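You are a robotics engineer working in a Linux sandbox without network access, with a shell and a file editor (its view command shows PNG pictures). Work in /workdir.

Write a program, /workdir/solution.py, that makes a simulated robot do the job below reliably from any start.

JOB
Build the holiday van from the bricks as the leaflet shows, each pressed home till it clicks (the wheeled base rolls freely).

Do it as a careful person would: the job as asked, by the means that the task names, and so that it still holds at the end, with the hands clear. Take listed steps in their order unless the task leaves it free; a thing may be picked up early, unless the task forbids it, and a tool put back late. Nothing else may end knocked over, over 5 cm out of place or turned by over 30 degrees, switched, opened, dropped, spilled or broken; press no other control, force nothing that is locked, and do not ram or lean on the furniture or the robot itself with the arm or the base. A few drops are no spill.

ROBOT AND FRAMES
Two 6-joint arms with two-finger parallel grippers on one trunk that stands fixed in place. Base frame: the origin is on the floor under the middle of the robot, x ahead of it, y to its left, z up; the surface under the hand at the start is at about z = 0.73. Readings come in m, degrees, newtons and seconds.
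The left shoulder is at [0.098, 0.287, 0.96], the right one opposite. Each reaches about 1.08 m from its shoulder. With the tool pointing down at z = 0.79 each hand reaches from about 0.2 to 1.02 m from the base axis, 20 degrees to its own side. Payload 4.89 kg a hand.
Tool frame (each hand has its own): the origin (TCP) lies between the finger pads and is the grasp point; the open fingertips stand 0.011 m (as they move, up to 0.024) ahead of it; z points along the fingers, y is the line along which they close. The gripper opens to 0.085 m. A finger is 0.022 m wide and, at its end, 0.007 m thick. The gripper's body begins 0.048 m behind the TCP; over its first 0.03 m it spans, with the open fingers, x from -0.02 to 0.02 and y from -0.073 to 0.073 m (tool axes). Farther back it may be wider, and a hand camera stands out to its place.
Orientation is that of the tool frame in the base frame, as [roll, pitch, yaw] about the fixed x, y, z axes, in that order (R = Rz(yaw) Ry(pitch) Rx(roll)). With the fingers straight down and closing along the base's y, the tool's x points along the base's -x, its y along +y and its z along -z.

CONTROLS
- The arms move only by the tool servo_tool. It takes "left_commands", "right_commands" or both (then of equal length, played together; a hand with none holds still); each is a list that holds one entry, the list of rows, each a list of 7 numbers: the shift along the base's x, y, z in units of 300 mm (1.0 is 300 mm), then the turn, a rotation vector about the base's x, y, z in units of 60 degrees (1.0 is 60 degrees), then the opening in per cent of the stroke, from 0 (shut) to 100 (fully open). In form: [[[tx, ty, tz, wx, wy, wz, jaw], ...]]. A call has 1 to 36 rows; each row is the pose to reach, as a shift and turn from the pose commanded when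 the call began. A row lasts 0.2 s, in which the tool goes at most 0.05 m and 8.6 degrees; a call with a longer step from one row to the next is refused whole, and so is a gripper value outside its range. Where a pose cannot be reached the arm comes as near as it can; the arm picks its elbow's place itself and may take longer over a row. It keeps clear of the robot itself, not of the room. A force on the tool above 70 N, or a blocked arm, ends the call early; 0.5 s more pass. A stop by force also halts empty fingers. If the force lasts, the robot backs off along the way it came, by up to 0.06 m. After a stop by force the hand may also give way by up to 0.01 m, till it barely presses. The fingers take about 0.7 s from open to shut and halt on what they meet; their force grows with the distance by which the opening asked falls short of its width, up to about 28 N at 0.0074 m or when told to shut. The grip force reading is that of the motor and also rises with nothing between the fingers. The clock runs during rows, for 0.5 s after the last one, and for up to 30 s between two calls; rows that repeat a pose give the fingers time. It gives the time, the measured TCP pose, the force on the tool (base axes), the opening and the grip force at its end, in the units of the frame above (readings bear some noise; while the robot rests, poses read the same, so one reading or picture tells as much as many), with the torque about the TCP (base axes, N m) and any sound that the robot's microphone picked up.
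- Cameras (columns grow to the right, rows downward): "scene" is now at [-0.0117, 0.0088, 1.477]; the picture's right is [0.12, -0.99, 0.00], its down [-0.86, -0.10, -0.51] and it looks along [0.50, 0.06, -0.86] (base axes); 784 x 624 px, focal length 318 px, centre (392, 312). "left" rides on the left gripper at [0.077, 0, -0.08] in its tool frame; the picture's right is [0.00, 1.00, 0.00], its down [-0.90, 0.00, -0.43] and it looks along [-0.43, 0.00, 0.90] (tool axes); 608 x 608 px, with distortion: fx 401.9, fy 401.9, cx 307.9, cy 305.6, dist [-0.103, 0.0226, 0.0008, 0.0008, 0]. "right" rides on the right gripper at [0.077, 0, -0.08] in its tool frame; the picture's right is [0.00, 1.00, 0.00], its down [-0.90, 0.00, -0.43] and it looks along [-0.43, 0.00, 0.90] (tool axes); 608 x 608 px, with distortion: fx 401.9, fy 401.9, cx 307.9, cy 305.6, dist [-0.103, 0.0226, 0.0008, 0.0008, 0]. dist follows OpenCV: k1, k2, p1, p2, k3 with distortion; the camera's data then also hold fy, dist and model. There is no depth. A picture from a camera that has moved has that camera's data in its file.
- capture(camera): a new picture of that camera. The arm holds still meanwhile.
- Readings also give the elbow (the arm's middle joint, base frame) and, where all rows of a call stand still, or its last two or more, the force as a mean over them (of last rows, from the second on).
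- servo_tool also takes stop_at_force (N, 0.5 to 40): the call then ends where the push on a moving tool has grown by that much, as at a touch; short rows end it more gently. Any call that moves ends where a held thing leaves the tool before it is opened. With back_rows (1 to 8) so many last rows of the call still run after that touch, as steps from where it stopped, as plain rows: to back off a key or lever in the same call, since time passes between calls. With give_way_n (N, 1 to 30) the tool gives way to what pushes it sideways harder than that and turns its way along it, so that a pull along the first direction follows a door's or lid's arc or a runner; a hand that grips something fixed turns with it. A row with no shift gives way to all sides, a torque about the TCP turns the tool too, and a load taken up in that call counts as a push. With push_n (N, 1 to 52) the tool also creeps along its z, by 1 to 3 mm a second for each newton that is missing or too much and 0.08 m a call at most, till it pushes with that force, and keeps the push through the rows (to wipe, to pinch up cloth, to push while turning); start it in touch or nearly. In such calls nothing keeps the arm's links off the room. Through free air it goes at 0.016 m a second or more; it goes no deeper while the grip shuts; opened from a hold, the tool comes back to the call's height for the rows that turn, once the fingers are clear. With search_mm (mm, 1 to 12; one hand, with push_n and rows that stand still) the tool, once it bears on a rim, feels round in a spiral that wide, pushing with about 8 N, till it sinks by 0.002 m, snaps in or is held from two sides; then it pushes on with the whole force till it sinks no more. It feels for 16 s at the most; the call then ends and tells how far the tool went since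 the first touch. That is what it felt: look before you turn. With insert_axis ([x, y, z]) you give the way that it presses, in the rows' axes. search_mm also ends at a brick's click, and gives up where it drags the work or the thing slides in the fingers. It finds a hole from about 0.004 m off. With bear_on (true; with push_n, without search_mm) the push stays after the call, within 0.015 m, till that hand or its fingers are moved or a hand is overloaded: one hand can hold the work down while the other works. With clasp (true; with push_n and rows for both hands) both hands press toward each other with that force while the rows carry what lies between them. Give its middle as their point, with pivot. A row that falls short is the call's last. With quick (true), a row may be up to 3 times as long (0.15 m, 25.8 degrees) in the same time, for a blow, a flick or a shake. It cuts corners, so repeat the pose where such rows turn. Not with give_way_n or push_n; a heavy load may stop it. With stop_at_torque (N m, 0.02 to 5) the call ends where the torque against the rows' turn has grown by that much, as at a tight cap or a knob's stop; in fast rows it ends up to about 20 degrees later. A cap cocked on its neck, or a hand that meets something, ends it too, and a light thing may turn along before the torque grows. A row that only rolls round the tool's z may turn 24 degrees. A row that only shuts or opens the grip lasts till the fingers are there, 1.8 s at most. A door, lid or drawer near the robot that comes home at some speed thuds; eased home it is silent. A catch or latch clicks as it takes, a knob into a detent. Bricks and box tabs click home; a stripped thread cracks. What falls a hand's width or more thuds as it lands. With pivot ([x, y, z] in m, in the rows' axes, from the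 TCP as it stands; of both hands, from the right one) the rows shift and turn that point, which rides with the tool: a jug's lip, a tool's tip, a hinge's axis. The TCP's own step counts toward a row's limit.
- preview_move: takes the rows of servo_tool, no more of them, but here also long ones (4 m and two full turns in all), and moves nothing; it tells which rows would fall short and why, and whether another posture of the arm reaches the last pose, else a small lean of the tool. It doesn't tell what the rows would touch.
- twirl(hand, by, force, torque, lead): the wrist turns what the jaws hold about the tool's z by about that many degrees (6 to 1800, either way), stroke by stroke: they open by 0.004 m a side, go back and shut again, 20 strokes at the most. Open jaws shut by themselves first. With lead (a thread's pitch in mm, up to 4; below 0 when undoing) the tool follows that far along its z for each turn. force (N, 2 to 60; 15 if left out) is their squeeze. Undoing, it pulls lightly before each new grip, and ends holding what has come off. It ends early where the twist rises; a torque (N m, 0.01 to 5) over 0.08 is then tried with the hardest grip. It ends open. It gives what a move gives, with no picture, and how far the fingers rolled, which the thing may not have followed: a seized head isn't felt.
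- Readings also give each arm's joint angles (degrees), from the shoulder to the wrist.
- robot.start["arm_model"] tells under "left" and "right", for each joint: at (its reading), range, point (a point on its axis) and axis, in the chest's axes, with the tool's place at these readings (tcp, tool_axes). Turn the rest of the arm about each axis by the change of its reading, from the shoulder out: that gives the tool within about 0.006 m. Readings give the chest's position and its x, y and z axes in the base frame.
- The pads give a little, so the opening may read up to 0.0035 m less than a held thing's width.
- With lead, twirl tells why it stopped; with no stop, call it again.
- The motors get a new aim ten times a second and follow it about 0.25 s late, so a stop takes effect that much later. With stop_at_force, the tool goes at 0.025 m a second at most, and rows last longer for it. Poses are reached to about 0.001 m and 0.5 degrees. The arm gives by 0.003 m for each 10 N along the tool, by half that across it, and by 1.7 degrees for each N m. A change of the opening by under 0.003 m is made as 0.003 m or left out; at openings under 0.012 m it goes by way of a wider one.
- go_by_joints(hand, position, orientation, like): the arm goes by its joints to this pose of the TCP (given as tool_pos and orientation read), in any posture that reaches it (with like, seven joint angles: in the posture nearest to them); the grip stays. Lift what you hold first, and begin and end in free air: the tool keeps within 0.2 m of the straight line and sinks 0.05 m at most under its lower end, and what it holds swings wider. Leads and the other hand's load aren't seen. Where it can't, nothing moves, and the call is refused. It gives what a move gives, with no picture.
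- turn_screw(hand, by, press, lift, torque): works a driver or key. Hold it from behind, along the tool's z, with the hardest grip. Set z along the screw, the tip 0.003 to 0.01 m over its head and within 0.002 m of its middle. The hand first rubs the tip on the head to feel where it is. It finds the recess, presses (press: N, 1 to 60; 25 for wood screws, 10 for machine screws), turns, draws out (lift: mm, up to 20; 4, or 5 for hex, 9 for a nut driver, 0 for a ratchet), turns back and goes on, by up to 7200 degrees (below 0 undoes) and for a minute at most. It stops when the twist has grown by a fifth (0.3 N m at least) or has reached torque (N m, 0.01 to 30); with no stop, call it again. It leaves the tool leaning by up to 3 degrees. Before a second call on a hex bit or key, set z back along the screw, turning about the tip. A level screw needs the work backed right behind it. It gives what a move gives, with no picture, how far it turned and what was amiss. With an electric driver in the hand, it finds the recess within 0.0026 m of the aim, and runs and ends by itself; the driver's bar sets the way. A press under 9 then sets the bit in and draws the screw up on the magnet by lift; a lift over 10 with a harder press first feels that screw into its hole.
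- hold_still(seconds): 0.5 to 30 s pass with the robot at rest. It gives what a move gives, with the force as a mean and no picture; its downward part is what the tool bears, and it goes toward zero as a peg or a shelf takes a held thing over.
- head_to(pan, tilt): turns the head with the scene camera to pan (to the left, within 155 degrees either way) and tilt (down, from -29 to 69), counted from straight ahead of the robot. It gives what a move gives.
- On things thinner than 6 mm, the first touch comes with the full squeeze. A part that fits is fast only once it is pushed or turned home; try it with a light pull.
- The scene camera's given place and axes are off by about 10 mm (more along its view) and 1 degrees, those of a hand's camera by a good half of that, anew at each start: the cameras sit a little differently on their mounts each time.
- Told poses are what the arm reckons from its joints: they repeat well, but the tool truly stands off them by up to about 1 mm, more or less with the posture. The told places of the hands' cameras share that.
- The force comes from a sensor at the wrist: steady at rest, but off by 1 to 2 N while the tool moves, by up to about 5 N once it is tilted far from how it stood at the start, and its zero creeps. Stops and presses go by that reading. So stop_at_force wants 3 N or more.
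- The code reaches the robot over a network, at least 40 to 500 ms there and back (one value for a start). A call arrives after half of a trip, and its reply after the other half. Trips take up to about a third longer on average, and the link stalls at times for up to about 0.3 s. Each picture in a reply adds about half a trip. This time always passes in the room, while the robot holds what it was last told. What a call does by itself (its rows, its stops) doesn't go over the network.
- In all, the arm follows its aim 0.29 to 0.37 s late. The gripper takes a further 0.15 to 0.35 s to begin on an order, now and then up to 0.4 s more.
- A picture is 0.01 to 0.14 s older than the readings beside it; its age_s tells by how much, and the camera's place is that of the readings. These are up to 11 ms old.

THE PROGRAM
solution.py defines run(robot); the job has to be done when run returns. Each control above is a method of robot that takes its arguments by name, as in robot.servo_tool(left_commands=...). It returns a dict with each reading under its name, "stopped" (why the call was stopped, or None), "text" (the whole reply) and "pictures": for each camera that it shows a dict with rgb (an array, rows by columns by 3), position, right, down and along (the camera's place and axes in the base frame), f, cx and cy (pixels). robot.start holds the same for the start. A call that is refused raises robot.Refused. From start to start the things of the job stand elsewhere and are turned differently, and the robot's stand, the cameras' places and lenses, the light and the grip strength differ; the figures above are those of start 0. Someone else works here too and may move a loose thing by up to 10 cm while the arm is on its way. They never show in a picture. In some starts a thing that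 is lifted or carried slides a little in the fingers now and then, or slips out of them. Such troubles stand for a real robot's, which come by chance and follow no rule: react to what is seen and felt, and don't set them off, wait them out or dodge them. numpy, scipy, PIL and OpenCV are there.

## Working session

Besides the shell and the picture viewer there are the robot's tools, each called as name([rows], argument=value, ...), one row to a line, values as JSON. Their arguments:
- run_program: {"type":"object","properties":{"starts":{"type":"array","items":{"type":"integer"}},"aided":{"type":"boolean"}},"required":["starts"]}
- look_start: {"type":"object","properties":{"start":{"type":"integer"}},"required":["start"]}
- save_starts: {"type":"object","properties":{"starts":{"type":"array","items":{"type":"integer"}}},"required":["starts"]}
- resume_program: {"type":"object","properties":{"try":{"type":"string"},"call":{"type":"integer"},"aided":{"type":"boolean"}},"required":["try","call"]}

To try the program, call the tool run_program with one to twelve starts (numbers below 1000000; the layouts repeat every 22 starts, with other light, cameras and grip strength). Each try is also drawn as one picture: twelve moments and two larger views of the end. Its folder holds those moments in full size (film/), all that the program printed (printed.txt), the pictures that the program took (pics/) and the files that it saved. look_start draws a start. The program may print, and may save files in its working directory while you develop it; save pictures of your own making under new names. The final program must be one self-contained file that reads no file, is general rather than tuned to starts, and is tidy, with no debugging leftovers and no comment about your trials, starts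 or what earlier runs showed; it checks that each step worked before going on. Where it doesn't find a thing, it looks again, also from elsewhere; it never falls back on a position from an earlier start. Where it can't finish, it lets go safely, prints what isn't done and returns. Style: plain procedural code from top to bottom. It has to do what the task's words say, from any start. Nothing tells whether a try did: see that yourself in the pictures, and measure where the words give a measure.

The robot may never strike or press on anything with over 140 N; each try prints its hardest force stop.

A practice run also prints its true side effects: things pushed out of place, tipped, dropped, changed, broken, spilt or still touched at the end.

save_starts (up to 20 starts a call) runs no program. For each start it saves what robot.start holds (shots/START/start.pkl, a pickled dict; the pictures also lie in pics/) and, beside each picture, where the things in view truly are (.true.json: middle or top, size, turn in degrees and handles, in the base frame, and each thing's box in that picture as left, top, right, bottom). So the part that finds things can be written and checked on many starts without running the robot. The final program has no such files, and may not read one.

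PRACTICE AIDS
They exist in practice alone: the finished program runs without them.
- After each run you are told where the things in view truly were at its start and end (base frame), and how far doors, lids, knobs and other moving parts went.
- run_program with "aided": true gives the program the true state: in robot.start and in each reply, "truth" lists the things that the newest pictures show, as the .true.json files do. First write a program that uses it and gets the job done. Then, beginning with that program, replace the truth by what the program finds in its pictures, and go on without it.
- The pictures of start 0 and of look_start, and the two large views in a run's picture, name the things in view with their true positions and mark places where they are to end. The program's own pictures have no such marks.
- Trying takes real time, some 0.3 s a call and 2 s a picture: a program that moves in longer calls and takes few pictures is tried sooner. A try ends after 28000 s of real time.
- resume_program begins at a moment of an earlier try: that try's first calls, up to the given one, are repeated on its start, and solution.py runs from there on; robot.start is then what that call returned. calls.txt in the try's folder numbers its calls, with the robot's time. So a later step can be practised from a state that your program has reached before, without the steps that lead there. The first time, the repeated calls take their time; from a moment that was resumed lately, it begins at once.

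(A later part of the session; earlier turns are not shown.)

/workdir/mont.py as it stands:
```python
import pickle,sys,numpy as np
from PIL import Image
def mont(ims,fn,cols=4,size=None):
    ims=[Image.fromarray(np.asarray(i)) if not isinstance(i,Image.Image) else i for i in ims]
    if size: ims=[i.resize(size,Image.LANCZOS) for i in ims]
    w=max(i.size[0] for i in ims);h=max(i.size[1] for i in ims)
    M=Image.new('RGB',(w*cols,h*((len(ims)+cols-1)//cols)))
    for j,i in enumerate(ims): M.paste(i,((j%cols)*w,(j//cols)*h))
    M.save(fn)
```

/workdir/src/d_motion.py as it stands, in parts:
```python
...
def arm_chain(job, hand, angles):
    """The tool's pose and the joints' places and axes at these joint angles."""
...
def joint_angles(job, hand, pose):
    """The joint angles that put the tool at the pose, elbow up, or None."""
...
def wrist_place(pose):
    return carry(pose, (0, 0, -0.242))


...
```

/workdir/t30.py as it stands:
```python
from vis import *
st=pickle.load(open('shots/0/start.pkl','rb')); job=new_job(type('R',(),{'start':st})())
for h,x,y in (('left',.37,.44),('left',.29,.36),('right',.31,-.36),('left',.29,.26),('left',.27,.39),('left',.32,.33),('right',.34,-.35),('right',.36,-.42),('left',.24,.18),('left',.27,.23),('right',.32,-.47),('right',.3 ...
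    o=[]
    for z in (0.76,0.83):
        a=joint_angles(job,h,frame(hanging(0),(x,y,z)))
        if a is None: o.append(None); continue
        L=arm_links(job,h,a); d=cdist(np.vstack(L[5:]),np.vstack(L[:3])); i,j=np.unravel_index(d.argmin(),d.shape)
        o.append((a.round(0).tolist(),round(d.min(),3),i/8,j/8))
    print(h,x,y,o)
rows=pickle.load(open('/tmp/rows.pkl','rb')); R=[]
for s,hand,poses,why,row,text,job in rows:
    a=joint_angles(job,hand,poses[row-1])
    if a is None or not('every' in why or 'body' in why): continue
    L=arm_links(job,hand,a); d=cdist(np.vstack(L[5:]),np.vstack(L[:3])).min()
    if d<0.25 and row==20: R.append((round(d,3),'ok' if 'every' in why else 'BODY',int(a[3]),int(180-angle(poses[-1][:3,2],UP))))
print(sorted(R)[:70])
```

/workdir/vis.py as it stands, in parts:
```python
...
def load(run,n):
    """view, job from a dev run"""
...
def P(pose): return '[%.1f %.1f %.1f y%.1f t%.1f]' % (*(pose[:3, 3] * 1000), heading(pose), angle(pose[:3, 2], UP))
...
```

```bash
cd /workdir && grep -n "####" runs/022_start123/log.txt; awk '/#### BUILD 7/{f=1} f' runs/022_start123/log.txt | grep -v "look \|track_van\|   \. [lr] " | cut -c1-230 | head -120
```

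```text
85: 388  42  #### BUILD 0 brick
134: 479  68  #### BUILD 1 brick
176: 551  88  #### BUILD 2 brick
224: 634 114  #### BUILD 3 slope
285: 764 145  #### BUILD 4 windscreen
326: 829 164  #### BUILD 5 brick
422:1017 210  #### BUILD 6 window
468:1085 234  #### BUILD 7 window
1085 234  #### BUILD 7 window
1085 234  > fetch (window, [-8.0 -24.0 51.1 y0.0 t0.0])
1086 234   = plan_for <left window tool[382.2 347.1 757.1 y-83.1 t158.7] w48/59 down[426.7 195.4 772.6 y180.0 t130.0][436.9 195.4 744.7 y90.0 t20.0]> 
1086 234   > inspect (left, window[384.8 324.1 738.5 y-173.2 t91.3] s0.80/1.00 r294, 96.81)
1097 236    = detect (yellow[306.3 333.6 735.9 y90.2 t24.4] s0.79/1.00 r314, window[385.0 324.2 738.4 y-173.3 t90.2] s0.67/1.00 r291) 
1097 236   < inspect window[385.0 324.2 738.4 y-173.3 t90.2] s0.67/1.00 r291 
1099 236   = plan_for <left window tool[382.3 346.5 756.6 y-83.4 t159.8] w48/59 down[427.5 195.4 772.0 y180.0 t130.0][436.9 195.4 744.7 y90.0 t20.0]> 
1099 236   > grasp (<left window tool[382.3 346.5 756.6 y-83.4 t159.8] w48/59 down[427.5 195.4 772.0 y180.0 t130.0][436.9 195.4 744.7 y90.0 t20.0]>)
1108 239   < grasp True 
1108 239   > set_down ([427.5 195.4 772.0 y180.0 t130.0])
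1118 241    = see_held True [14.7 0.0 25.0 y90.0 t110.7]
1133 245   = plan_for <left window tool[450.8 195.6 784.3 y-90.1 t160.1] w16/27 BUILD> 
1133 245   > inspect (left, window[437.1 195.7 746.3 y89.9 t19.9] s0.00/0.00 r0, 89.87)
1144 247    = detect (plate[344.6 115.9 742.2 y19.4 t0.0] s0.84/1.00 r751, window[445.1 195.6 749.8 y89.9 t89.4] s0.73/1.00 r272) 
1144 247   < inspect window[445.1 195.6 749.8 y89.9 t89.4] s0.73/1.00 r272 
1147 247   = plan_for <left window tool[467.4 195.6 768.2 y179.8 t160.6] w48/59 down[427.5 195.4 772.0 y180.0 t130.0][436.9 195.4 744.7 y90.0 t20.0]> 
1147 247   > grasp (<left window tool[467.4 195.6 768.2 y179.8 t160.6] w48/59 down[427.5 195.4 772.0 y180.0 t130.0][436.9 195.4 744.7 y90.0 t20.0]>)
1160 250   < grasp True 
1160 250   > set_down ([427.5 195.4 772.0 y180.0 t130.0])
1168 252    = see_held True [15.4 0.0 25.7 y90.0 t110.3]
1183 256   = plan_for <left window tool[451.1 195.9 785.3 y-90.1 t160.1] w16/27 BUILD> 
1183 256   > inspect (left, window[437.3 195.9 747.4 y89.9 t19.9] s0.00/0.00 r0, 89.91)
1190 258    = detect (plate[344.1 116.0 742.2 y19.4 t0.0] s0.84/1.00 r752, window[444.9 195.8 749.6 y89.9 t89.0] s0.73/1.00 r271) 
1190 258   < inspect window[444.9 195.8 749.6 y89.9 t89.0] s0.73/1.00 r271 
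1191 258   = plan_for <left window tool[467.0 195.8 768.2 y179.8 t161.0] w48/59 down[427.5 195.4 772.0 y180.0 t130.0][436.9 195.4 744.7 y90.0 t20.0]> 
1191 258   > grasp (<left window tool[467.0 195.8 768.2 y179.8 t161.0] w48/59 down[427.5 195.4 772.0 y180.0 t130.0][436.9 195.4 744.7 y90.0 t20.0]>)
1203 261   < grasp True 
1203 261   > set_down ([427.5 195.4 772.0 y180.0 t130.0])
1211 263    = see_held True [14.3 0.2 25.2 y90.0 t108.6]
1226 267   = plan_for <left window tool[452.4 195.9 788.0 y-89.8 t158.6] w16/27 BUILD> 
1226 267   > inspect (left, window[437.6 195.9 750.4 y90.2 t21.4] s0.00/0.00 r0, 90.18)
1233 269    = detect (window[443.4 195.1 751.0 y90.4 t91.2] s0.78/1.00 r294, plate[344.3 115.7 742.3 y19.4 t0.0] s0.84/1.00 r741) 
1233 269   < inspect window[443.4 195.1 751.0 y90.4 t91.2] s0.78/1.00 r294 
1235 269   = plan_for <left window tool[466.2 195.4 768.7 y-179.9 t158.8] w48/59 down[427.5 195.4 772.0 y180.0 t130.0][436.9 195.4 744.7 y90.0 t20.0]> 
1235 269   > grasp (<left window tool[466.2 195.4 768.7 y-179.9 t158.8] w48/59 down[427.5 195.4 772.0 y180.0 t130.0][436.9 195.4 744.7 y90.0 t20.0]>)
1248 272   < grasp True 
1248 272   > set_down ([427.5 195.4 772.0 y180.0 t130.0])
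1256 274    = see_held True [14.5 0.2 26.1 y90.0 t111.9]
1275 278   = plan_for <left window tool[451.0 195.8 782.7 y-90.0 t159.7] w16/27 BUILD> 
1275 278   > inspect (left, window[437.0 195.7 744.8 y90.0 t20.3] s0.00/0.00 r0, 89.93)
1283 280    = detect (plate[344.3 115.8 742.1 y19.4 t0.0] s0.84/1.00 r735, window[445.7 195.1 749.8 y90.3 t89.1] s0.73/1.00 r277) 
1283 280   < inspect window[445.7 195.1 749.8 y90.3 t89.1] s0.73/1.00 r277 
1284 280   = plan_for <left window tool[467.9 195.4 768.3 y-179.8 t160.9] w48/59 down[427.5 195.4 772.0 y180.0 t130.0][436.9 195.4 744.7 y90.0 t20.0]> 
1284 280   > grasp (<left window tool[467.9 195.4 768.3 y-179.8 t160.9] w48/59 down[427.5 195.4 772.0 y180.0 t130.0][436.9 195.4 744.7 y90.0 t20.0]>)
1296 283   < grasp True 
1296 283   > set_down ([427.5 195.4 772.0 y180.0 t130.0])
1303 285    = see_held True [14.3 0.3 25.2 y90.0 t108.6]
1316 289   = plan_for <left window tool[452.6 195.5 788.5 y-90.0 t158.8] w16/27 BUILD> 
1316 289   > inspect (left, window[437.9 195.6 750.8 y90.0 t21.2] s0.00/0.00 r0, 90.07)
1325 291    = detect (window[444.0 194.7 750.6 y90.5 t90.8] s0.78/1.00 r292, plate[344.4 115.7 742.3 y19.4 t0.0] s0.84/1.00 r744) 
1325 291   < inspect window[444.0 194.7 750.6 y90.5 t90.8] s0.78/1.00 r292 
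1329 291   = plan_for <left window tool[466.6 195.1 768.5 y-179.7 t159.2] w48/59 down[427.5 195.4 772.0 y180.0 t130.0][436.9 195.4 744.7 y90.0 t20.0]> 
1329 291   > grasp (<left window tool[466.6 195.1 768.5 y-179.7 t159.2] w48/59 down[427.5 195.4 772.0 y180.0 t130.0][436.9 195.4 744.7 y90.0 t20.0]>)
1341 294   < grasp True 
1341 294   > set_down ([427.5 195.4 772.0 y180.0 t130.0])
1349 296    = see_held True [13.8 -0.0 26.7 y90.0 t113.8]
1366 300   = plan_for <left window tool[451.2 195.5 782.8 y-89.9 t159.9] w16/27 BUILD> 
1366 300   > inspect (left, window[437.3 195.5 744.8 y90.1 t20.1] s0.00/0.00 r0, 90.1)
1373 302    = detect (plate[344.4 116.1 742.1 y19.4 t0.0] s0.84/1.00 r745, window[443.9 195.5 749.5 y90.5 t90.6] s0.78/1.00 r297) 
1373 302   < inspect window[443.9 195.5 749.5 y90.5 t90.6] s0.78/1.00 r297 
1375 302   = plan_for <left window tool[466.8 195.6 768.5 y-179.4 t159.4] w48/59 down[426.7 195.4 772.6 y180.0 t130.0][436.9 195.4 744.7 y90.0 t20.0]> 
1375 302   > grasp (<left window tool[466.8 195.6 768.5 y-179.4 t159.4] w48/59 down[426.7 195.4 772.6 y180.0 t130.0][436.9 195.4 744.7 y90.0 t20.0]>)
1387 305   < grasp True 
1387 305   > set_down ([426.7 195.4 772.6 y180.0 t130.0])
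1394 307    = see_held True [14.2 0.0 26.6 y90.0 t113.2]
1412 311   = plan_for <left window tool[450.9 195.3 782.5 y-90.1 t160.1] w16/27 BUILD> 
1412 311   > inspect (left, window[437.1 195.4 744.5 y89.9 t19.9] s0.00/0.00 r0, 89.97)
1419 313    = detect (plate[344.6 115.7 742.2 y19.4 t0.0] s0.83/1.00 r745, window[442.7 194.4 751.1 y89.8 t91.2] s0.76/1.00 r286) 
1419 313   < inspect window[442.7 194.4 751.1 y89.8 t91.2] s0.76/1.00 r286 
1420 313   = plan_for <left window tool[465.5 194.6 768.8 y179.5 t158.8] w48/59 down[427.5 195.4 772.0 y180.0 t130.0][436.9 195.4 744.7 y90.0 t20.0]> 
1420 313   > grasp (<left window tool[465.5 194.6 768.8 y179.5 t158.8] w48/59 down[427.5 195.4 772.0 y180.0 t130.0][436.9 195.4 744.7 y90.0 t20.0]>)
1434 316   < grasp True 
1434 316   > set_down ([427.5 195.4 772.0 y180.0 t130.0])
1441 318    = see_held True [14.5 0.4 27.0 y90.0 t112.7]
1458 322   = plan_for <left window tool[450.4 195.8 785.9 y-90.2 t159.9] w16/27 BUILD> 
1458 322   > inspect (left, window[436.5 195.8 747.9 y89.8 t20.1] s0.00/0.00 r0, 89.8)
1465 324    = detect (plate[344.4 115.9 742.1 y19.4 t0.0] s0.84/1.00 r742, window[442.9 195.0 749.9 y90.0 t89.5] s0.72/1.00 r280) 
1465 324   < inspect window[442.9 195.0 749.9 y90.0 t89.5] s0.72/1.00 r280 
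1467 324   = plan_for <left window tool[465.2 195.1 768.3 y179.8 t160.5] w48/59 down[427.5 195.4 772.0 y180.0 t130.0][436.9 195.4 744.7 y90.0 t20.0]> 
1467 324   > grasp (<left window tool[465.2 195.1 768.3 y179.8 t160.5] w48/59 down[427.5 195.4 772.0 y180.0 t130.0][436.9 195.4 744.7 y90.0 t20.0]>)
1478 327   < grasp True 
1478 327   > set_down ([427.5 195.4 772.0 y180.0 t130.0])
1486 329    = see_held True [14.8 -0.0 25.1 y90.0 t110.4]
1500 333   = plan_for <left window tool[450.7 195.2 786.2 y-90.0 t160.1] w16/27 BUILD> 
1500 333   > inspect (left, window[436.9 195.2 748.2 y90.0 t19.9] s0.00/0.00 r0, 90)
1508 335    = detect (plate[344.4 115.7 742.0 y19.3 t0.0] s0.84/1.00 r749, window[444.9 194.6 750.4 y90.3 t90.3] s0.78/1.00 r291) 
1508 335   < inspect window[444.9 194.6 750.4 y90.3 t90.3] s0.78/1.00 r291 
1510 335   = plan_for <left window tool[467.4 195.0 768.5 y-179.9 t159.7] w48/59 down[427.5 195.4 772.0 y180.0 t130.0][436.9 195.4 744.7 y90.0 t20.0]> 
1510 335   > grasp (<left window tool[467.4 195.0 768.5 y-179.9 t159.7] w48/59 down[427.5 195.4 772.0 y180.0 t130.0][436.9 195.4 744.7 y90.0 t20.0]>)
1522 338   < grasp True 
1522 338   > set_down ([427.5 195.4 772.0 y180.0 t130.0])
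1529 340    = see_held True [14.2 0.0 26.6 y90.0 t112.5]
1549 344   = plan_for <left window tool[450.6 195.4 782.7 y90.0 t160.3] w16/27 BUILD> 
1549 344   > inspect (left, window[437.0 195.4 744.7 y90.0 t19.7] s0.00/0.00 r0, -90.01)
1556 346    = detect (window[442.9 194.8 749.4 y90.4 t90.1] s0.86/1.00 r347, plate[344.7 116.2 743.1 y19.3 t0.0] s0.71/0.53 r277) 
1556 346   < inspect window[442.9 194.8 749.4 y90.4 t90.1] s0.86/1.00 r347 
1558 346   = plan_for <left window tool[465.7 195.2 768.5 y-179.9 t159.9] w48/59 down[426.7 195.4 772.6 y180.0 t130.0][436.9 195.4 744.7 y90.0 t20.0]> 
1558 346   > grasp (<left window tool[465.7 195.2 768.5 y-179.9 t159.9] w48/59 down[426.7 195.4 772.6 y180.0 t130.0][436.9 195.4 744.7 y90.0 t20.0]>)
1573 349   < grasp True 
1573 349   > set_down ([426.7 195.4 772.6 y180.0 t130.0])
1583 351    = see_held True [14.7 -0.3 27.0 y90.0 t112.1]
1602 355   = plan_for <left window tool[450.5 194.9 783.0 y-90.0 t160.2] w16/27 BUILD> 
1602 355   > inspect (left, window[436.8 195.0 745.0 y90.0 t19.8] s0.00/0.00 r0, 90.07)
1609 357    = detect (plate[344.2 116.2 742.0 y19.4 t0.0] s0.84/1.00 r747, window[442.6 195.5 749.2 y90.4 t88.7] s0.73/1.00 r272) 
1609 357   < inspect window[442.6 195.5 749.2 y90.4 t88.7] s0.73/1.00 r272 
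1611 357   = plan_for <left window tool[464.9 195.7 768.8 y-179.7 t161.3] w48/59 down[426.7 195.4 772.6 y180.0 t130.0][436.9 195.4 744.7 y90.0 t20.0]> 
1611 357   > grasp (<left window tool[464.9 195.7 768.8 y-179.7 t161.3] w48/59 down[426.7 195.4 772.6 y180.0 t130.0][436.9 195.4 744.7 y90.0 t20.0]>)
1623 360   < grasp True 
1623 360   > set_down ([426.7 195.4 772.6 y180.0 t130.0])
1630 362    = see_held True [15.2 0.2 25.5 y90.0 t109.5]
1644 366   = plan_for <left window tool[451.1 195.2 790.5 y90.3 t159.7] w16/27 BUILD> 
1644 366   > inspect (left, window[437.1 195.1 752.6 y90.3 t20.3] s0.00/0.00 r0, -89.69)
1651 368    = detect (window[444.1 194.6 749.3 y90.2 t89.7] s0.85/1.00 r331, plate[344.6 116.4 742.9 y19.2 t0.0] s0.70/0.57 r279) 
1651 368   < inspect window[444.1 194.6 749.3 y90.2 t89.7] s0.85/1.00 r331 
1652 368   = plan_for <left window tool[466.8 194.9 768.5 y179.9 t160.3] w48/59 down[426.7 195.4 772.6 y180.0 t130.0][436.9 195.4 744.7 y90.0 t20.0]> 
1652 368   > grasp (<left window tool[466.8 194.9 768.5 y179.9 t160.3] w48/59 down[426.7 195.4 772.6 y180.0 t130.0][436.9 195.4 744.7 y90.0 t20.0]>)
1665 371   < grasp True 
1665 371   > set_down ([426.7 195.4 772.6 y180.0 t130.0])
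1671 373    = see_held True [14.2 0.5 25.4 y90.0 t109.0]
1685 377   = plan_for <left window tool[451.6 195.9 788.4 y-90.1 t158.9] w16/27 BUILD> 
```

```bash
cd /workdir && grep -h "> grasp" runs/020_start79/log.txt | grep down | cut -c1-200; echo; for f in runs/02[012]*/log.txt; do grep -h "> grasp" $f | grep down | awk -v f=$f '{print f, $0}' | grep -v "t0\.[0-9]\]>" | cut -c6-220; done | awk '{k=$1; c[k]++; if (c[k]<3) print}'; echo; awk '/#### BUILD 5/{f=1} /#### BUILD 6/{f=0} f' runs/022_start123/log.txt | grep -v "look \|track_van\|see_held" | cut -c1-230 | head -70
```

```text
 986 213   > grasp (<left window tool[380.9 346.7 756.9 y96.5 t160.4] w48/59 down[483.1 262.2 767.0 y-60.0 t115.0][491.6 247.4 742.7 y30.0 t5.0]>)
1146 260   > grasp (<right brick tool[250.9 -497.1 765.7 y142.2 t155.6] w32/43 down[344.0 -353.7 771.2 y180.0 t170.0][340.6 -353.7 742.0 y90.0 t0.0]>)
1612 366   > grasp (<left yellow tool[305.3 338.7 765.3 y89.8 t173.9] w32/43 down[348.6 192.7 770.4 y150.0 t150.0][342.4 196.3 742.0 y60.0 t0.0]>)

020_start67/log.txt 1146 229   > grasp (<left brick tool[598.1 349.4 753.9 y91.6 t169.9] w64/75 down[600.9 -35.8 762.7 y60.0 t115.0][603.6 -31.2 746.1 y-120.0 t15.0]>)
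020_start79/log.txt  986 213   > grasp (<left window tool[380.9 346.7 756.9 y96.5 t160.4] w48/59 down[483.1 262.2 767.0 y-60.0 t115.0][491.6 247.4 742.7 y30.0 t5.0]>)
022_start111/log.txt 1123 255   > grasp (<left brick tool[598.4 347.7 754.3 y91.4 t170.0] w64/75 down[601.8 -39.2 762.7 y60.0 t115.0][604.5 -34.6 746.1 y-120.0 t15.0]>)
022_start123/log.txt 1099 236   > grasp (<left window tool[382.3 346.5 756.6 y-83.4 t159.8] w48/59 down[427.5 195.4 772.0 y180.0 t130.0][436.9 195.4 744.7 y90.0 t20.0]>)
022_start123/log.txt 1147 247   > grasp (<left window tool[467.4 195.6 768.2 y179.8 t160.6] w48/59 down[427.5 195.4 772.0 y180.0 t130.0][436.9 195.4 744.7 y90.0 t20.0]>)
022_start129/log.txt 1926 401   > grasp (<left plate tool[443.1 394.9 765.4 y-43.4 t163.4] w64/75 down[418.1 239.4 765.1 y-150.0 t145.0][432.0 247.4 744.1 y30.0 t5.0]>)

 829 164  #### BUILD 5 brick
 829 164  > fetch (brick, [-48.0 0.0 51.1 y0.0 t0.0])
 829 164   = plan_for <right brick tool[324.3 -339.0 761.6 y-127.6 t180.0] w64/75 BUILD> 
 829 164   > inspect (right, brick[324.3 -339.0 740.6 y52.4 t0.0] s0.67/1.00 r611, 52.38)
 832 165    . l 16  [399.9 420.7 1119.3 y-179.8 t179.6] [-0.1  0.7 -0.7] F [0.7, -0.3, 0.1] w75.7 t340 
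 834 166    . r 11  [324.3 -339.5 837.4 y-127.7 t179.9] [-0.02 -0.49  0.12] F [-0.1, 0.5, -0.3] w69.8 t343 
 835 167    = detect (brick[324.8 -337.9 741.0 y52.5 t0.0] s0.78/1.00 r710, red[382.4 -448.6 740.6 y22.6 t0.0] s0.86/0.87 r426) 
 835 167   < inspect brick[324.8 -337.9 741.7 y52.5 t0.0] s0.78/1.00 r710 
 835 167   = plan_for <right brick tool[324.8 -337.9 762.8 y-127.5 t180.0] w64/75 BUILD> 
 835 167   > grasp (<right brick tool[324.8 -337.9 762.8 y-127.5 t180.0] w64/75 BUILD>)
 837 168    . r 4  [325.2 -337.9 817.6 y-127.8 t179.8] [ 0.41  0.03 -0.18] F [0.0, -0.2, 0.9] w74.9 t345 
 840 169    . r 15 {'stop_at_force': 6} [324.8 -337.8 762.8 y-127.3 t179.9] [0.01 0.13 0.02] F [-0.3, -0.1, 0.8] w74.9 t349 
 847 170    . r 1  [324.8 -337.7 762.9 y-127.3 t179.9] [0.01 0.18 0.11] F [-0.3, 0.2, 1.0] w63.6 t351 
 847 170   < grasp True 
 847 170  < fetch True 
 847 170  > put_on ([-48.0 0.0 51.1 y0.0 t0.0])
 853 171   . r 16  [458.6 74.6 874.9 y-89.7 t179.7] [-0.09 -0.27  0.07] F [0.5, -0.2, -0.2] w63.6 t355 
 854 172   = measure None [0.3 0.3 60.6 y-0.2 t1.0]
 856 173   . r 2  [458.9 75.7 875.1 y-89.4 t179.3] [0.48 0.43 0.2 ] F [0.3, -0.2, -0.1] w63.6 t357 
 861 174   . r 15 {'stop_at_force': 5} [459.0 75.1 820.3 y-89.4 t179.3] [ 0.58 -0.17  0.27] F [0.5, 0.3, 0.3] w63.6 t361 
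 862 175   = measure None [0.4 0.4 5.5 y0.2 t0.4]
 864 176   . r 2  [459.0 75.1 820.4 y-89.4 t179.3] [ 0.35 -0.27 -0.15] F [0.2, 0.7, 0.4] w63.6 t363 
 866 177   . r 2  [459.0 75.0 820.4 y-89.4 t179.7] [ 0.35 -0.37 -0.15] F [0.3, 0.5, 0.3] w63.6 t364 
 867 178   . r 2  [459.0 75.0 820.4 y-89.4 t179.7] [ 0.35 -0.37 -0.15] F [0.4, 0.7, 0.5] w63.6 t365 
 868 179   . r 2  [458.3 75.2 820.2 y-89.9 t179.7] [-0.35 -0.17 -0.35] F [0.2, 0.2, 0.4] w63.6 t367 
 870 180   . r 2  [458.3 75.2 820.3 y-89.9 t179.7] [-0.35 -0.17 -0.25] F [0.0, 0.0, 0.4] w63.6 t368 
 871 181   . r 2  [458.0 76.1 820.9 y-89.4 t179.7] [-0.65  0.73  0.35] F [0.1, 0.0, 0.2] w63.6 t369 
 873 182   . r 2  [458.6 75.6 820.8 y-89.4 t179.3] [-0.05  0.23  0.25] F [0.1, 0.0, -0.1] w63.6 t370 
 881 183   . r 9  [458.6 76.5 817.9 y-89.4 t179.7] [-0.03  1.04  7.79] F [-3.2, -0.1, 19.6] w63.6 t373 
 883 184   = measure None [0.8 0.5 3.0 y-0.0 t0.2]
 892 185   . r 3  [459.0 77.1 817.7 y-89.4 t179.6] [0.37 1.64 9.12] F [-2.7, 0.0, 20.0] w63.6 t375 
 894 186   = measure None [0.4 0.7 2.8 y-0.1 t0.3]
 905 187   . r 5  [458.9 77.0 812.6 y-89.4 t179.5] [0.27 1.54 8.52] F [-2.2, -0.1, 17.8] w63.6 t378 
 907 188   = measure None [0.4 0.5 3.9 y-0.0 t1.0]
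 915 189   . r 5  [458.8 76.6 814.2 y-89.4 t179.3] [-0.1  -0.4  -0.23] F [0.1, -0.5, 0.2] w63.6 t380 
 916 190   = measure None [0.1 0.7 5.9 y-0.1 t0.9]
 918 191   . r 2  [458.2 77.1 814.4 y-89.4 t178.5] [0.05 0.16 0.31] F [0.5, -0.2, 0.4] w63.6 t382 
 926 192   . r 9  [458.3 78.0 811.2 y-89.5 t178.7] [0.13 1.   7.37] F [-2.2, 0.1, 16.2] w63.6 t384 
 928 193   = measure None [-0.9 0.2 2.4 y-0.1 t0.2]
 938 194   . r 4  [458.3 78.4 810.4 y-89.5 t178.8] [0.13 1.4  9.63] F [-3.3, 0.0, 21.8] w63.6 t387 
 940 195   = measure None [-0.8 -0.1 1.7 y0.2 t0.5]
 951 196   . r 4  [458.4 78.8 809.5 y-89.4 t179.0] [ 0.23  1.8  12.42] F [-4.3, 0.2, 29.3] w63.6 t389 
 954 197   = measure None [-0.2 0.2 1.4 y-0.0 t0.2]
 966 198   . r 4  [458.6 78.7 803.7 y-89.5 t178.8] [ 0.43  1.7  10.09] F [-2.0, 0.3, 22.9] w63.6 t392 
 968 199   = measure None [-0.8 0.3 0.9 y-0.1 t0.6]
 980 200   . r 5  [458.4 78.3 803.8 y-89.5 t178.8] [-0.2 -0.4  0.1] F [0.1, 0.0, 1.3] w63.6 t394 
 983 201  . r 1  [458.4 78.3 803.7 y-89.5 t178.8] [-0.2 -0.4  0. ] F [0.7, -0.4, 0.9] w75.7 t396 
 984 202  . r 4  [458.6 79.3 858.8 y-89.5 t178.8] [ 0.4  -0.15  0.01] F [-0.2, -0.8, 0.5] w76.0 t397 
 986 203  = check_seat [-0.8 0.2 0.8 y-0.1 t0.9] 
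 986 203  > push_home (right, brick, [-48.0 0.0 51.1 y0.0 t0.0])
 988 204   . r 1  [458.5 79.3 858.6 y-89.5 t178.8] [ 0.14 -0.09 -0.19] F [0.3, -0.6, 0.3] w0.0 t400 
 990 205   . r 7 {'stop_at_force': 6} [458.5 74.3 845.7 y-89.5 t179.9] [ 0.13  0.11 -0.32] F [-0.3, -0.2, 0.4] w0.0 t402 
 995 206   . r 7  [458.7 75.3 841.6 y-89.4 t179.9] [0.28 1.07 3.63] F [-1.8, 0.0, 9.3] w0.0 t404 
1005 207   . r 8  [458.6 75.8 840.4 y-89.4 t179.7] [ 0.18  1.57 10.85] F [-3.4, 0.0, 24.4] w0.0 t407 heard: click 
1013 208   . r 5  [458.6 75.7 840.5 y-89.4 t179.7] [ 0.  -0.1  0.1] F [1.0, 0.1, 0.2] w0.0 t409 
1015 209   . r 5  [458.1 74.6 875.7 y-89.4 t179.7] [-0.27  0.41  0.18] F [0.3, 0.7, -0.4] w0.0 t410 
1017 210   . r 1  [458.2 74.7 875.8 y-89.4 t180.0] [-0.06  0.35  0.21] F [0.6, 0.2, -0.3] w69.4 t412 
1017 210  < push_home True 
```

```bash
cd /workdir && sed -n 120,340p src/a_geom.py | grep -n "def gripper_boxes" -A45; grep -n "def least_turn" -A8 src/a_geom.py; cat exp2.py | head -40; grep -c "meet the robot" runs/02*/log.txt | grep -v ":0"
```

```text
203:def gripper_boxes(opening):
204-    """The gripper as boxes (low, high) in the tool frame, the two pads first."""
205-    half, tip = opening / 2 / MM, tip_reach(opening) / MM
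206-    boxes = []
207-    for wide, y0, y1, z0, z1 in ((11, half, half + 7.5, tip - 38, tip),
208-                                 (7.5, half + 7.5, half + 13.5, tip - 38, tip - 6),
209-                                 (19.5, half, half + 16, tip - 56, tip - 37),
210-                                 (15, half, half + 33, tip - 62, tip - 43),
211-                                 (19.5, 0.6 * half, 74, -92, tip - 56)):
212-        boxes += [((-wide, y0, z0), (wide, y1, z1)), ((-wide, -y1, z0), (wide, -y0, z1))]
213-    boxes += [((-20, -42, -100), (20, 42, -48)), ((-56, -38, -240), (38, 38, -82)), ((65, -15, -117), (101, 15, -82))]
214-    return np.array(boxes, float) * MM
215-
216-
217-def gripper_points(opening):
218-    """Points throughout the gripper, in the tool frame."""
219-    shares = np.array(list(itertools.product(np.linspace(0, 1, 4), (0, 1), (0, 0.3, 1))))
220-    low, high = gripper_boxes(opening).transpose(1, 0, 2)[:, :, None]
221-    return (low + shares * (high - low)).reshape(-1, 3)
139:def least_turn(a, b):
140-    """The smallest rotation that takes the direction a to b."""
141-    return turn(np.cross(a, b), angle(a, b))
142-
143-
144-DOWN = np.diag([-1.0, 1.0, -1.0])
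145-
146-
147-# ---------------------------------------------------------------- part models

import pickle, time
def run(robot):
    start = robot.start
    job = {"robot": robot, "now": start, "arms": start["arm_model"],
           "chest": frame(np.transpose(start["chest axes"]), start["chest position"]),
           "jaws": dict.fromkeys(HANDS, 0.06), "clicked": False, "fixes": dict.fromkeys(HANDS), "board": None, "van": None,
           "held": None, "parts": [], "built": [], "failed": [], "blocked": []}
    job["aims"] = {hand: tool_pose(job, hand) for hand in HANDS}
    for hand in HANDS: park(job, hand)
    rng = np.random.default_rng(int(start["left_tool_pos"][0]*1e4))
    out = []; t0 = time.time()
    while len(out) < 500 and time.time() - t0 < 400:
        hand = HANDS[rng.integers(2)]
        place = np.array([rng.uniform(0.2, 0.5) if rng.random() < 0.7 else rng.uniform(0.5, 0.8), rng.uniform(-0.5, 0.5), rng.uniform(0.75, 0.87)])
        way = rng.uniform(0, 2*np.pi); lean = np.radians(rng.uniform(0, 60)) * np.array([np.cos(way), np.sin(way), 0])
        goal = frame(hanging(rng.uniform(-180, 180), lean), place)
        aim = joint_angles(job, hand, goal)
        if aim is None or aim[3] < 15 or not 15 < aim[5] < 165: continue
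        s, angles = tool_pose(job, hand), job["now"][hand + "_joint angles"]
        lean0, yaw0 = lean_and_yaw(s, sense(job, hand) * (angles[0] - angles[6]))
        lean1, yaw1 = lean_and_yaw(goal, sense(job, hand) * (aim[0] - aim[6]))
        poses = [frame(hanging(yaw0 + k * (yaw1 - yaw0), lean0 + k * (lean1 - lean0)), s[:3, 3] + k * (goal[:3, 3] - s[:3, 3])) for k in np.linspace(0, 1, 21)[1:]]
        steps = np.array([step_between(s, p) for p in poses]) / np.repeat([0.3, np.radians(60)], 3)
        try:
            r = robot.preview_move(**{hand + "_commands": [[st + [70] for st in steps.tolist()]]})
            text = r["text"]
        except robot.Refused as e:
            text = "REFUSED " + str(e)
        out.append((hand, poses, text))
    pickle.dump((out, {k: job[k] for k in job if k not in ('robot', 'now')}, {k: x for k, x in job['now'].items() if k != 'pictures'}), open('prev.pkl', 'wb'))
    print(len(out), list(r), out[0][2][:300])
runs/020_start70/log.txt:3
runs/020_start77/log.txt:3
runs/020_start79/log.txt:3
runs/020_start87/log.txt:1
runs/021_start106/log.txt:1
runs/021_start108/log.txt:1
runs/022_start121/log.txt:2
runs/022_start123/log.txt:21
runs/022_start128/log.txt:1
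runs/022_start130/log.txt:1
```

```bash
cd /workdir && grep "meet the robot" runs/02*/log.txt | sed 's/runs.//; s/.log.txt//; s/F \[[^]]*\]//; s/the arm would meet the robot.s body; //' | cut -c1-200; awk '/#### BUILD 7/{f=1} f' runs/022_start123/log.txt | grep "meet" -B3 | sed -n 1,12p | cut -c1-220
```

```text
020_start70:1180 257    . l 11  [277.4 392.8 854.8 y-178.4 t180.0] [ 4.51  0.96 10.38]  w75.5 t488  row 10 (row 10: short by 0.011 m and 0.0 degrees) 
020_start70:1181 258    . l 2  [277.4 392.8 855.0 y-178.4 t179.9] [ 4.51  0.96 10.58]  w75.5 t489  row 1 (row 1: short by 0.011 m and 0.0 degrees) 
020_start70:1194 261    . l 15 {'stop_at_force': 6} [266.5 391.6 791.9 y-178.5 t167.4] [ 4.08  0.15 16.92]  w26.9 t498  row 11 (row 11: short by 0.005 m and 0.0 degrees) 
020_start77:2081 386    . l 7  [244.2 170.7 823.5 y150.5 t158.8] [0.06 0.24 7.17]  w42.2 t858  row 6 (row 6: short by 0.007 m and 0.0 degrees) 
020_start77:2082 387    . l 2  [244.2 170.6 823.5 y150.5 t158.8] [0.06 0.14 7.17]  w42.2 t859  row 1 (row 1: short by 0.007 m and 0.0 degrees) 
020_start77:2084 388    . l 2  [244.2 170.6 823.5 y150.5 t158.8] [0.06 0.14 7.17]  w42.2 t860  row 1 (row 1: short by 0.007 m and 0.0 degrees) 
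020_start79:1135 258    . r 13  [266.7 -479.5 855.4 y143.2 t175.7] [11.56 13.84 23.24]  w75.7 t509  row 12 (row 12: short by 0.029 m and 3.0 degrees) 
020_start79:1136 259    . r 2  [266.7 -479.3 855.6 y143.2 t175.7] [11.56 14.04 23.44]  w75.7 t510  row 1 (row 1: short by 0.029 m and 3.0 degrees) 
020_start79:1619 368    . l 15 {'stop_at_force': 6} [304.9 337.0 779.2 y89.6 t173.9] [-0.35 -1.72 13.89]  w42.1 t718  row 12 (row 12: short by 0.006 m and 0.0 degrees) 
020_start87:1148 259    . l 15 {'stop_at_force': 6} [271.7 235.2 795.5 y-63.5 t162.7] [-8.28 -5.86 32.79]  w74.8 t494  row 6 (row 6: short by 0.003 m and 0.0 degrees) 
021_start106: 992 199    . r 15 {'stop_at_force': 6} [320.7 -281.2 793.2 y169.6 t173.0] [-3.26 -0.4  25.59]  w42.2 t465  row 9 (row 9: short by 0.006 m and 0.0 degrees) 
021_start108:1128 248    . l 15 {'stop_at_force': 6} [325.8 406.3 781.2 y-174.4 t177.1] [ 0.45 -0.    5.99]  w28.0 t545  row 14 (row 14: short by 0.005 m and 0.0 degrees) 
022_start121:1388 344    . l 7  [243.9 170.9 826.0 y150.3 t158.7] [-0.1   0.64  9.14]  w42.0 t718  row 6 (row 6: short by 0.009 m and 0.0 degrees) 
022_start121:1389 345    . l 2  [244.0 170.8 826.1 y150.3 t158.8] [0.   0.54 9.24]  w42.0 t720  row 1 (row 1: short by 0.009 m and 0.0 degrees) 
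022_start123:1130 243    . l 15 {'stop_at_force': 3} [427.7 195.7 773.7 y179.7 t130.6] [0.1  0.31 8.69]  w47.6 t489  row 8 (row 8: short by 0.004 m and 0.0 degrees) 
022_start123:1180 254    . l 15 {'stop_at_force': 3} [427.6 195.9 775.7 y-180.0 t130.2] [0.35 0.53 9.66]  w47.6 t524  row 6 (row 6: short by 0.003 m and 0.0 degrees) 
022_start123:1222 265    . l 15 {'stop_at_force': 3} [427.5 195.6 777.5 y180.0 t130.0] [-0.01  0.21 10.84]  w47.6 t558  row 4 (row 4: short by 0.003 m and 0.0 degrees) 
022_start123:1313 287    . l 16 {'stop_at_force': 3} [427.7 195.2 778.0 y179.8 t129.8] [ 0.19 -0.19 11.34]  w47.6 t628  row 4 (row 4: short by 0.003 m and 0.0 degrees) 
022_start123:1497 331    . l 14 {'stop_at_force': 3} [427.4 195.2 775.7 y-180.0 t130.3] [-0.05 -0.21  9.83]  w47.6 t768  row 5 (row 5: short by 0.004 m and 0.0 degrees) 
022_start123:1639 363    . l 28 {'stop_at_force': 5} [427.4 194.9 780.6 y-179.6 t129.8] [ 0.42 -0.29  3.98]  w47.6 t872  row 27 (row 27: short by 0.003 m and 0.0 degrees) 
022_start123:1641 364    . l 17 {'stop_at_force': 3} [427.3 194.9 780.6 y-179.6 t129.8] [ 0.32 -0.29 12.76]  w47.6 t874  row 4 (row 4: short by 0.003 m and 0.0 degrees) 
022_start123:1682 375    . l 16 {'stop_at_force': 3} [426.8 195.4 778.0 y179.6 t130.1] [ 0.06  0.01 11.34]  w47.6 t909  row 5 (row 5: short by 0.004 m and 0.0 degrees) 
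022_start123:1722 386    . l 16 {'stop_at_force': 3} [427.4 195.4 778.3 y-180.0 t130.1] [-0.11  0.01 11.64]  w47.6 t943  row 4 (row 4: short by 0.003 m and 0.0 degrees) 
022_start123:1765 397    . l 15 {'stop_at_force': 3} [427.9 195.7 776.5 y-179.9 t130.0] [-0.07  0.3  10.12]  w47.6 t979  row 5 (row 5: short by 0.004 m and 0.0 degrees) 
022_start123:1850 418    . l 28 {'stop_at_force': 5} [426.3 195.1 780.9 y-179.5 t129.5] [-0.5  -0.33  3.38]  w47.6 t1048  row 27 (row 27: short by 0.003 m and 0.0 degrees) 
022_start123:1851 419    . l 18 {'stop_at_force': 3} [426.2 195.2 780.8 y-179.5 t129.6] [-0.6  -0.23 12.99]  w47.6 t1049  row 4 (row 4: short by 0.003 m and 0.0 degrees) 
022_start123:1897 430    . l 16 {'stop_at_force': 3} [427.6 195.6 776.8 y179.7 t130.3] [-0.18  0.36 10.62]  w47.6 t1088  row 6 (row 6: short by 0.004 m and 0.0 degrees) 
022_start123:1938 441    . l 14 {'stop_at_force': 3} [427.6 195.5 777.3 y-179.8 t129.9] [ 0.09  0.11 10.64]  w47.6 t1122  row 4 (row 4: short by 0.003 m and 0.0 degrees) 
022_start123:2025 463    . l 16 {'stop_at_force': 3} [427.6 195.3 773.8 y-179.9 t130.5] [-0.15 -0.05  8.45]  w47.6 t1195  row 8 (row 8: short by 0.003 m and 0.0 degrees) 
022_start123:2071 474    . l 18 {'stop_at_force': 3} [427.5 195.3 773.4 y-180.0 t131.0] [0.01 0.28 8.95]  w47.6 t1232  row 11 (row 11: short by 0.004 m and 0.0 degrees) 
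022_start123:2292 530    . l 17 {'stop_at_force': 3} [427.4 195.4 773.1 y179.6 t131.0] [-0.27  0.17  8.44]  w47.6 t1412  row 10 (row 10: short by 0.004 m and 0.0 degrees) 
022_start123:2332 541    . l 16 {'stop_at_force': 3} [427.2 195.6 778.1 y180.0 t130.1] [-0.31  0.21 11.44]  w47.6 t1446  row 4 (row 4: short by 0.003 m and 0.0 degrees) 
022_start123:2372 552    . l 15 {'stop_at_force': 3} [427.6 195.6 777.8 y179.9 t130.1] [ 0.09  0.21 11.14]  w47.6 t1481  row 4 (row 4: short by 0.003 m and 0.0 degrees) 
022_start123:2410 563    . l 16 {'stop_at_force': 3} [427.5 195.3 777.9 y179.9 t130.0] [-0.01 -0.09 11.24]  w47.6 t1515  row 5 (row 5: short by 0.004 m and 0.0 degrees) 
022_start123:2414 566  . l 14  [387.1 214.5 875.2 y-180.0 t134.2] [ -12.9 -205.5 -244.8]  w60.1 t1520  row 4 (row 4: short by 0.022 m and 5.0 degrees) 
022_start128: 855 177    . r 15 {'stop_at_force': 6} [327.2 -282.9 785.8 y169.3 t173.1] [-2.01 -0.84 16.73]  w42.5 t395  row 11 (row 11: short by 0.005 m and 0.0 degrees) 
022_start130: 923 206    . l 15 {'stop_at_force': 6} [325.5 406.7 784.0 y-173.6 t179.3] [-0.65 -0.09  8.55]  w27.2 t464  row 13 (row 13: short by 0.005 m and 0.0 degrees) 
1118 241    look left view62
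1118 241    = see_held True [14.7 0.0 25.0 y90.0 t110.7]
1127 242    . l 28 {'stop_at_force': 5} [428.0 195.9 776.0 y179.7 t130.6] [ 0.4   0.51 -0.09] F [0.8, -0.7, 2.1] w47.6 t487 
1130 243    . l 15 {'stop_at_force': 3} [427.7 195.7 773.7 y179.7 t130.6] [0.1  0.31 8.69] F [0.8, -0.3, 1.9] w47.6 t489  row 8 (row 8: the arm would meet the robot's body; short by 0.004 m and 0.0 degrees) 
--
1168 252    look left view64
1168 252    = see_held True [15.4 0.0 25.7 y90.0 t110.3]
1177 253    . l 28 {'stop_at_force': 5} [427.7 195.8 776.9 y180.0 t130.1] [ 0.45  0.43 -0.12] F [0.9, -0.6, 2.0] w47.6 t522 
1180 254    . l 15 {'stop_at_force': 3} [427.6 195.9 775.7 y-180.0 t130.2] [0.35 0.53 9.66] F [0.7, -0.9, 2.1] w47.6 t524  row 6 (row 6: the arm would meet the robot's body; short by 0.003 m and 0.0 degrees) 
--
1211 263    look left view66
1211 263    = see_held True [14.3 0.2 25.2 y90.0 t108.6]
```

```bash
cd /workdir && ls -la runs/019*/prev.pkl; python3 - <<'E'
import pickle,collections,re,glob
c=collections.Counter()
for f in sorted(glob.glob('/workdir/runs/019*/prev.pkl')):
    out,job,now=pickle.load(open(f,'rb')); print(f,len(out))
    for h,p,t in out: c[re.sub(r'[-\d.]+','N',t)[:260]]+=1
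for k,v in c.most_common(12): print(v,k)
print([t for h,p,t in out if 'body' in t][0])
print(job['arms']['left'])
E
cat runs/019_start0/printed.txt | head; ls t2[6-9].py t30.py t32.py; grep -l prev.pkl t*.py | xargs tail -n 30
```

```text
-rw-r--r-- 1 agent agent 1636921 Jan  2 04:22 runs/019_start0/prev.pkl
-rw-r--r-- 1 agent agent 1633585 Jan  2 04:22 runs/019_start1/prev.pkl
-rw-r--r-- 1 agent agent 1635106 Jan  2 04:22 runs/019_start3/prev.pkl
/workdir/runs/019_start0/prev.pkl 500
/workdir/runs/019_start1/prev.pkl 500
/workdir/runs/019_start3/prev.pkl 500
1270 every row is in reach
16 right hand would fall short: row N (row N: joint N at its end (N is at the shoulder); short by N m and N degrees; another posture of the arm reaches the last pose)
16 left hand would fall short: row N (row N: joint N at its end (N is at the shoulder); short by N m and N degrees; another posture of the arm reaches the last pose)
14 left hand would fall short: row N, N, N (row N: joint N at its end (N is at the shoulder); short by N m and N degrees; another posture of the arm reaches the last pose)
13 right hand would fall short: row N, N, N (row N: joint N at its end (N is at the shoulder); short by N m and N degrees; another posture of the arm reaches the last pose)
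12 right hand would fall short: row N, N (row N: joint N at its end (N is at the shoulder); short by N m and N degrees; another posture of the arm reaches the last pose)
12 left hand would fall short: row N, N (row N: joint N at its end (N is at the shoulder); short by N m and N degrees; another posture of the arm reaches the last pose)
12 right hand would fall short: row N, N, N (row N: the arm would meet the other arm; short by N m and N degrees; no clear posture reaches the last pose from here; it does with the tool turned by [N, N, N] degrees about the base axes)
11 left hand would fall short: row N, N (row N: the arm would meet the other arm; short by N m and N degrees; no clear posture reaches the last pose from here; it does with the tool turned by [N, N, N] degrees about the base axes)
10 right hand would fall short: row N, N, N, N (row N: the arm would meet the other arm; short by N m and N degrees; no clear posture reaches the last pose from here; it does with the tool turned by [N, N, N] degrees about the base axes)
9 left hand would fall short: row N, N, N, N (row N: the arm would meet the other arm; short by N m and N degrees; no clear posture reaches the last pose from here; it does with the tool turned by [N, N, N] degrees about the base axes)
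9 right hand would fall short: row N, N (row N: the arm would meet the other arm; short by N m and N degrees; no clear posture reaches the last pose from here; it does with the tool turned by [N, N, N] degrees about the base axes)
right hand would fall short: row 20 (row 20: the arm would meet the robot's body; short by 0.023 m and 4.0 degrees; no clear posture reaches the last pose from here; it does with the tool turned by [3.0, 14.0, -2.0] degrees about the base axes)
{'at': [-5.52, 12.09, 0.0, 94.19, 106.29, 90.01, -5.49], 'range': [[-170.0, 170.0], [-95.0, 112.0], [0.0, 0.0], [2.0, 164.0], [-66.0, 273.0], [-170.0, 170.0], [-175.0, 175.0]], 'point': [[0.06, 0.42, 0.0], [0.0733, 0.2826, 0.0], [0.0733, 0.2826, 0.0], [0.1493, 0.4216, 0.4156], [0.5238, 0.4578, 0.3057], [0.536, 0.3314, 0.3057], [0.6356, 0.341, 0.2057]], 'axis': [[0.0, 0.0, -1.0], [-0.0962, 0.9954, 0.0], [0.0, 0.0, 0.0], [-0.0962, 0.9954, 0.0], [0.0962, -0.9954, 0.0], [0.9954, 0.0962, 0.0001], [-0.0001, -0.0001, 1.0]], 'slides': [False, False, False, False, False, False, False], 'tcp': [0.6356, 0.3411, 0.0637], 'tool_axes': [[-1.0, -0.0005, -0.0001], [-0.0005, 1.0, 0.0001], [0.0001, 0.0001, -1.0]]}
500 ['stopped', 'text', 'every row is in reach', 'pictures'] every row is in reach
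t26.py
t27.py
t28.py
t29.py
t30.py
t32.py
from vis import *
import re,collections
rows=[]
for s in (0,1,3):
    out,job,now=pickle.load(open('runs/019_start%d/prev.pkl'%s,'rb')); job['now']=now
    for hand,poses,text in out:
        m=re.search(r'\(row (\d+): ([^;]*);',text)
        why=m.group(2) if m else text[:60]
        row=int(m.group(1)) if m else 20
        rows.append((s,hand,poses,why,row,text,job))
print(collections.Counter((r[1],r[3]) for r in rows))
for w in set(r[3] for r in rows): print([r[5] for r in rows if r[3]==w][0][:400]); print()
print(job['arms']['left']['point'], now['left_joint angles'], now['right_joint angles'])
pickle.dump(rows,open('/tmp/rows.pkl','wb'))
```

```bash
cd /workdir && cat > t42.py <<'E'
from vis import *
import re
np.set_printoptions(precision=0)
S=[]
for s in (0,1,3):
    out,job,now=pickle.load(open('runs/019_start%d/prev.pkl'%s,'rb')); job['now']=now
    for hand,poses,text in out:
        m=re.search(r'\(row (\d+): ([^;]*);',text)
        if m and 'body' in m.group(2):
            i=int(m.group(1))-1; a=joint_angles(job,hand,poses[i])
            if a is None: print('none',hand,P(poses[i])); continue
            S.append((1,hand,poses[i],a,job))
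            t,pl,ax=arm_chain(job,hand,a)
            print(hand[0],P(poses[i]),a,'w1',pl[4]*1000,'wr',wrist_place(poses[i])*1000)
        elif not m:
            a=joint_angles(job,hand,poses[-1])
            if a is not None: S.append((0,hand,poses[-1],a,job))
pickle.dump(S,open('S.pkl','wb'))
E
python3 t42.py
```

```text
r [427.6 -439.9 834.3 y-5.9 t135.0] [-52.   5.   0. 142. 119.  54. 119.] w1 [ 218. -611. 1053.] wr [ 372. -602. 1005.]
l [317.6 363.0 812.8 y7.1 t130.4] [-56.  -2.   0. 154. 109.  62. 121.] w1 [ 159.  556. 1038.] wr [305. 547. 970.]
r [234.2 -237.2 813.2 y168.0 t123.8] [ 61.  18.   0. 154. 156. 145.  93.] w1 [ 145. -254.  975.] wr [  80. -108.  948.]
r [243.2 -281.1 829.7 y163.9 t158.1] [-16. -24.   0. 156. 113.  78.  -0.] w1 [ 174. -446. 1086.] wr [ 301. -351. 1054.]
l [285.7 396.7 848.4 y-56.4 t144.6] [-57. -22.   0. 152.  99.  74.  56.] w1 [ 142.  534. 1098.] wr [ 294.  537. 1046.]
l [266.6 427.8 926.8 y159.4 t164.4] [-52. -42.   0. 145.  89.  84. -74.] w1 [ 124.  492. 1185.] wr [ 284.  490. 1160.]
r [219.3 32.2 794.0 y-135.3 t147.8] [ 65.  30.   0. 107. 113. 112.  21.] w1 [ 254.   18. 1040.] wr [177. 154. 999.]
r [261.1 -322.8 942.2 y-124.0 t138.9] [ -37.  -27.    0.  140.   74.   74. -106.] w1 [ 198. -516. 1187.] wr [ 337. -463. 1124.]
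r [231.9 -330.8 906.8 y-104.6 t179.1] [-15. -53.   0. 153.  99.  91. -91.] w1 [ 105. -425. 1150.] wr [ 235. -329. 1149.]
r [275.3 -386.0 952.9 y88.7 t149.9] [-51. -36.   0. 140.  77.  77.  36.] w1 [ 148. -516. 1209.] wr [ 302. -504. 1162.]
r [256.9 -363.6 928.1 y-126.3 t169.0] [-36. -49.   0. 147.  89.  84. -90.] w1 [ 118. -453. 1182.] wr [ 272. -407. 1166.]
r [242.4 -295.3 805.7 y3.9 t159.2] [  21.   -8.    0.  158.  144.  110. -162.] w1 [ 185. -364. 1042.] wr [ 233. -210. 1032.]
l [329.7 -258.0 775.2 y161.2 t125.5] [ 64.  55.   0. 104. 211. 110.  27.] w1 [265. -23. 837.] wr [ 177. -134.  916.]
l [284.2 463.4 951.3 y-68.3 t152.4] [-71. -39.   0. 142.  79.  75.  37.] w1 [ 104.  526. 1205.] wr [ 255.  571. 1166.]
r [258.2 182.1 814.6 y-42.7 t120.6] [ 55.  48.   0. 127. 234.  78. -60.] w1 [ 256. -127.  853.] wr [182. -12. 938.]
r [366.2 -143.1 876.8 y119.7 t140.0] [  8.   4.   0. 160. 197.  66.  80.] w1 [ 194. -394. 1007.] wr [ 260. -257. 1062.]
r [442.3 -168.7 788.0 y-80.5 t123.6] [ 22.  56.   0. 148. 259. 101. -83.] w1 [ 239. -340.  839.] wr [ 243. -201.  922.]
r [200.6 -103.3 762.1 y111.2 t128.8] [ 19.  24.   0. 135. 115.  61.  63.] w1 [ 353. -309.  984.] wr [ 379. -166.  914.]
l [294.9 -1.2 787.1 y145.1 t131.0] [ 65.  38.   0. 132. 190. 135.  33.] w1 [190. 119. 911.] wr [113. -19. 946.]
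l [221.5 139.3 789.1 y105.0 t128.8] [ 61.  25.   0. 125. 110. 125. -12.] w1 [ 236.   89. 1005.] wr [162. -40. 941.]
l [223.9 54.8 793.9 y140.5 t123.3] [ 63.  36.   0. 103.  88. 117.  20.] w1 [ 288.  -33. 1005.] wr [ 203. -146.  927.]
r [260.9 -5.2 770.8 y-102.9 t134.3] [ 69.  34.   0. 128. 162. 136. -12.] w1 [182. -83. 939.] wr [ 99.  56. 940.]
l [203.3 146.3 761.6 y86.9 t147.8] [ 44.  19.   0. 132. 120.  99. -42.] w1 [ 293.  185. 1018.] wr [267.  34. 966.]
l [301.9 276.9 865.7 y-111.2 t150.7] [ 23. -14.   0. 160. 164. 114.  85.] w1 [ 164.  368. 1047.] wr [ 202.  213. 1077.]
r [319.2 -399.8 791.2 y-2.3 t147.0] [-38.   5.   0. 145. 118.  81. 147.] w1 [ 250. -557. 1047.] wr [ 395. -508.  994.]
r [239.3 -320.6 859.3 y164.8 t153.9] [-26. -28.   0. 151.  99.  82. -10.] w1 [ 180. -470. 1119.] wr [ 316. -394. 1077.]
l [211.9 63.0 766.8 y93.2 t169.9] [ 48.  17.   0. 135. 142.  92. -38.] w1 [ 262.  185. 1022.] wr [ 234.   27. 1005.]
```

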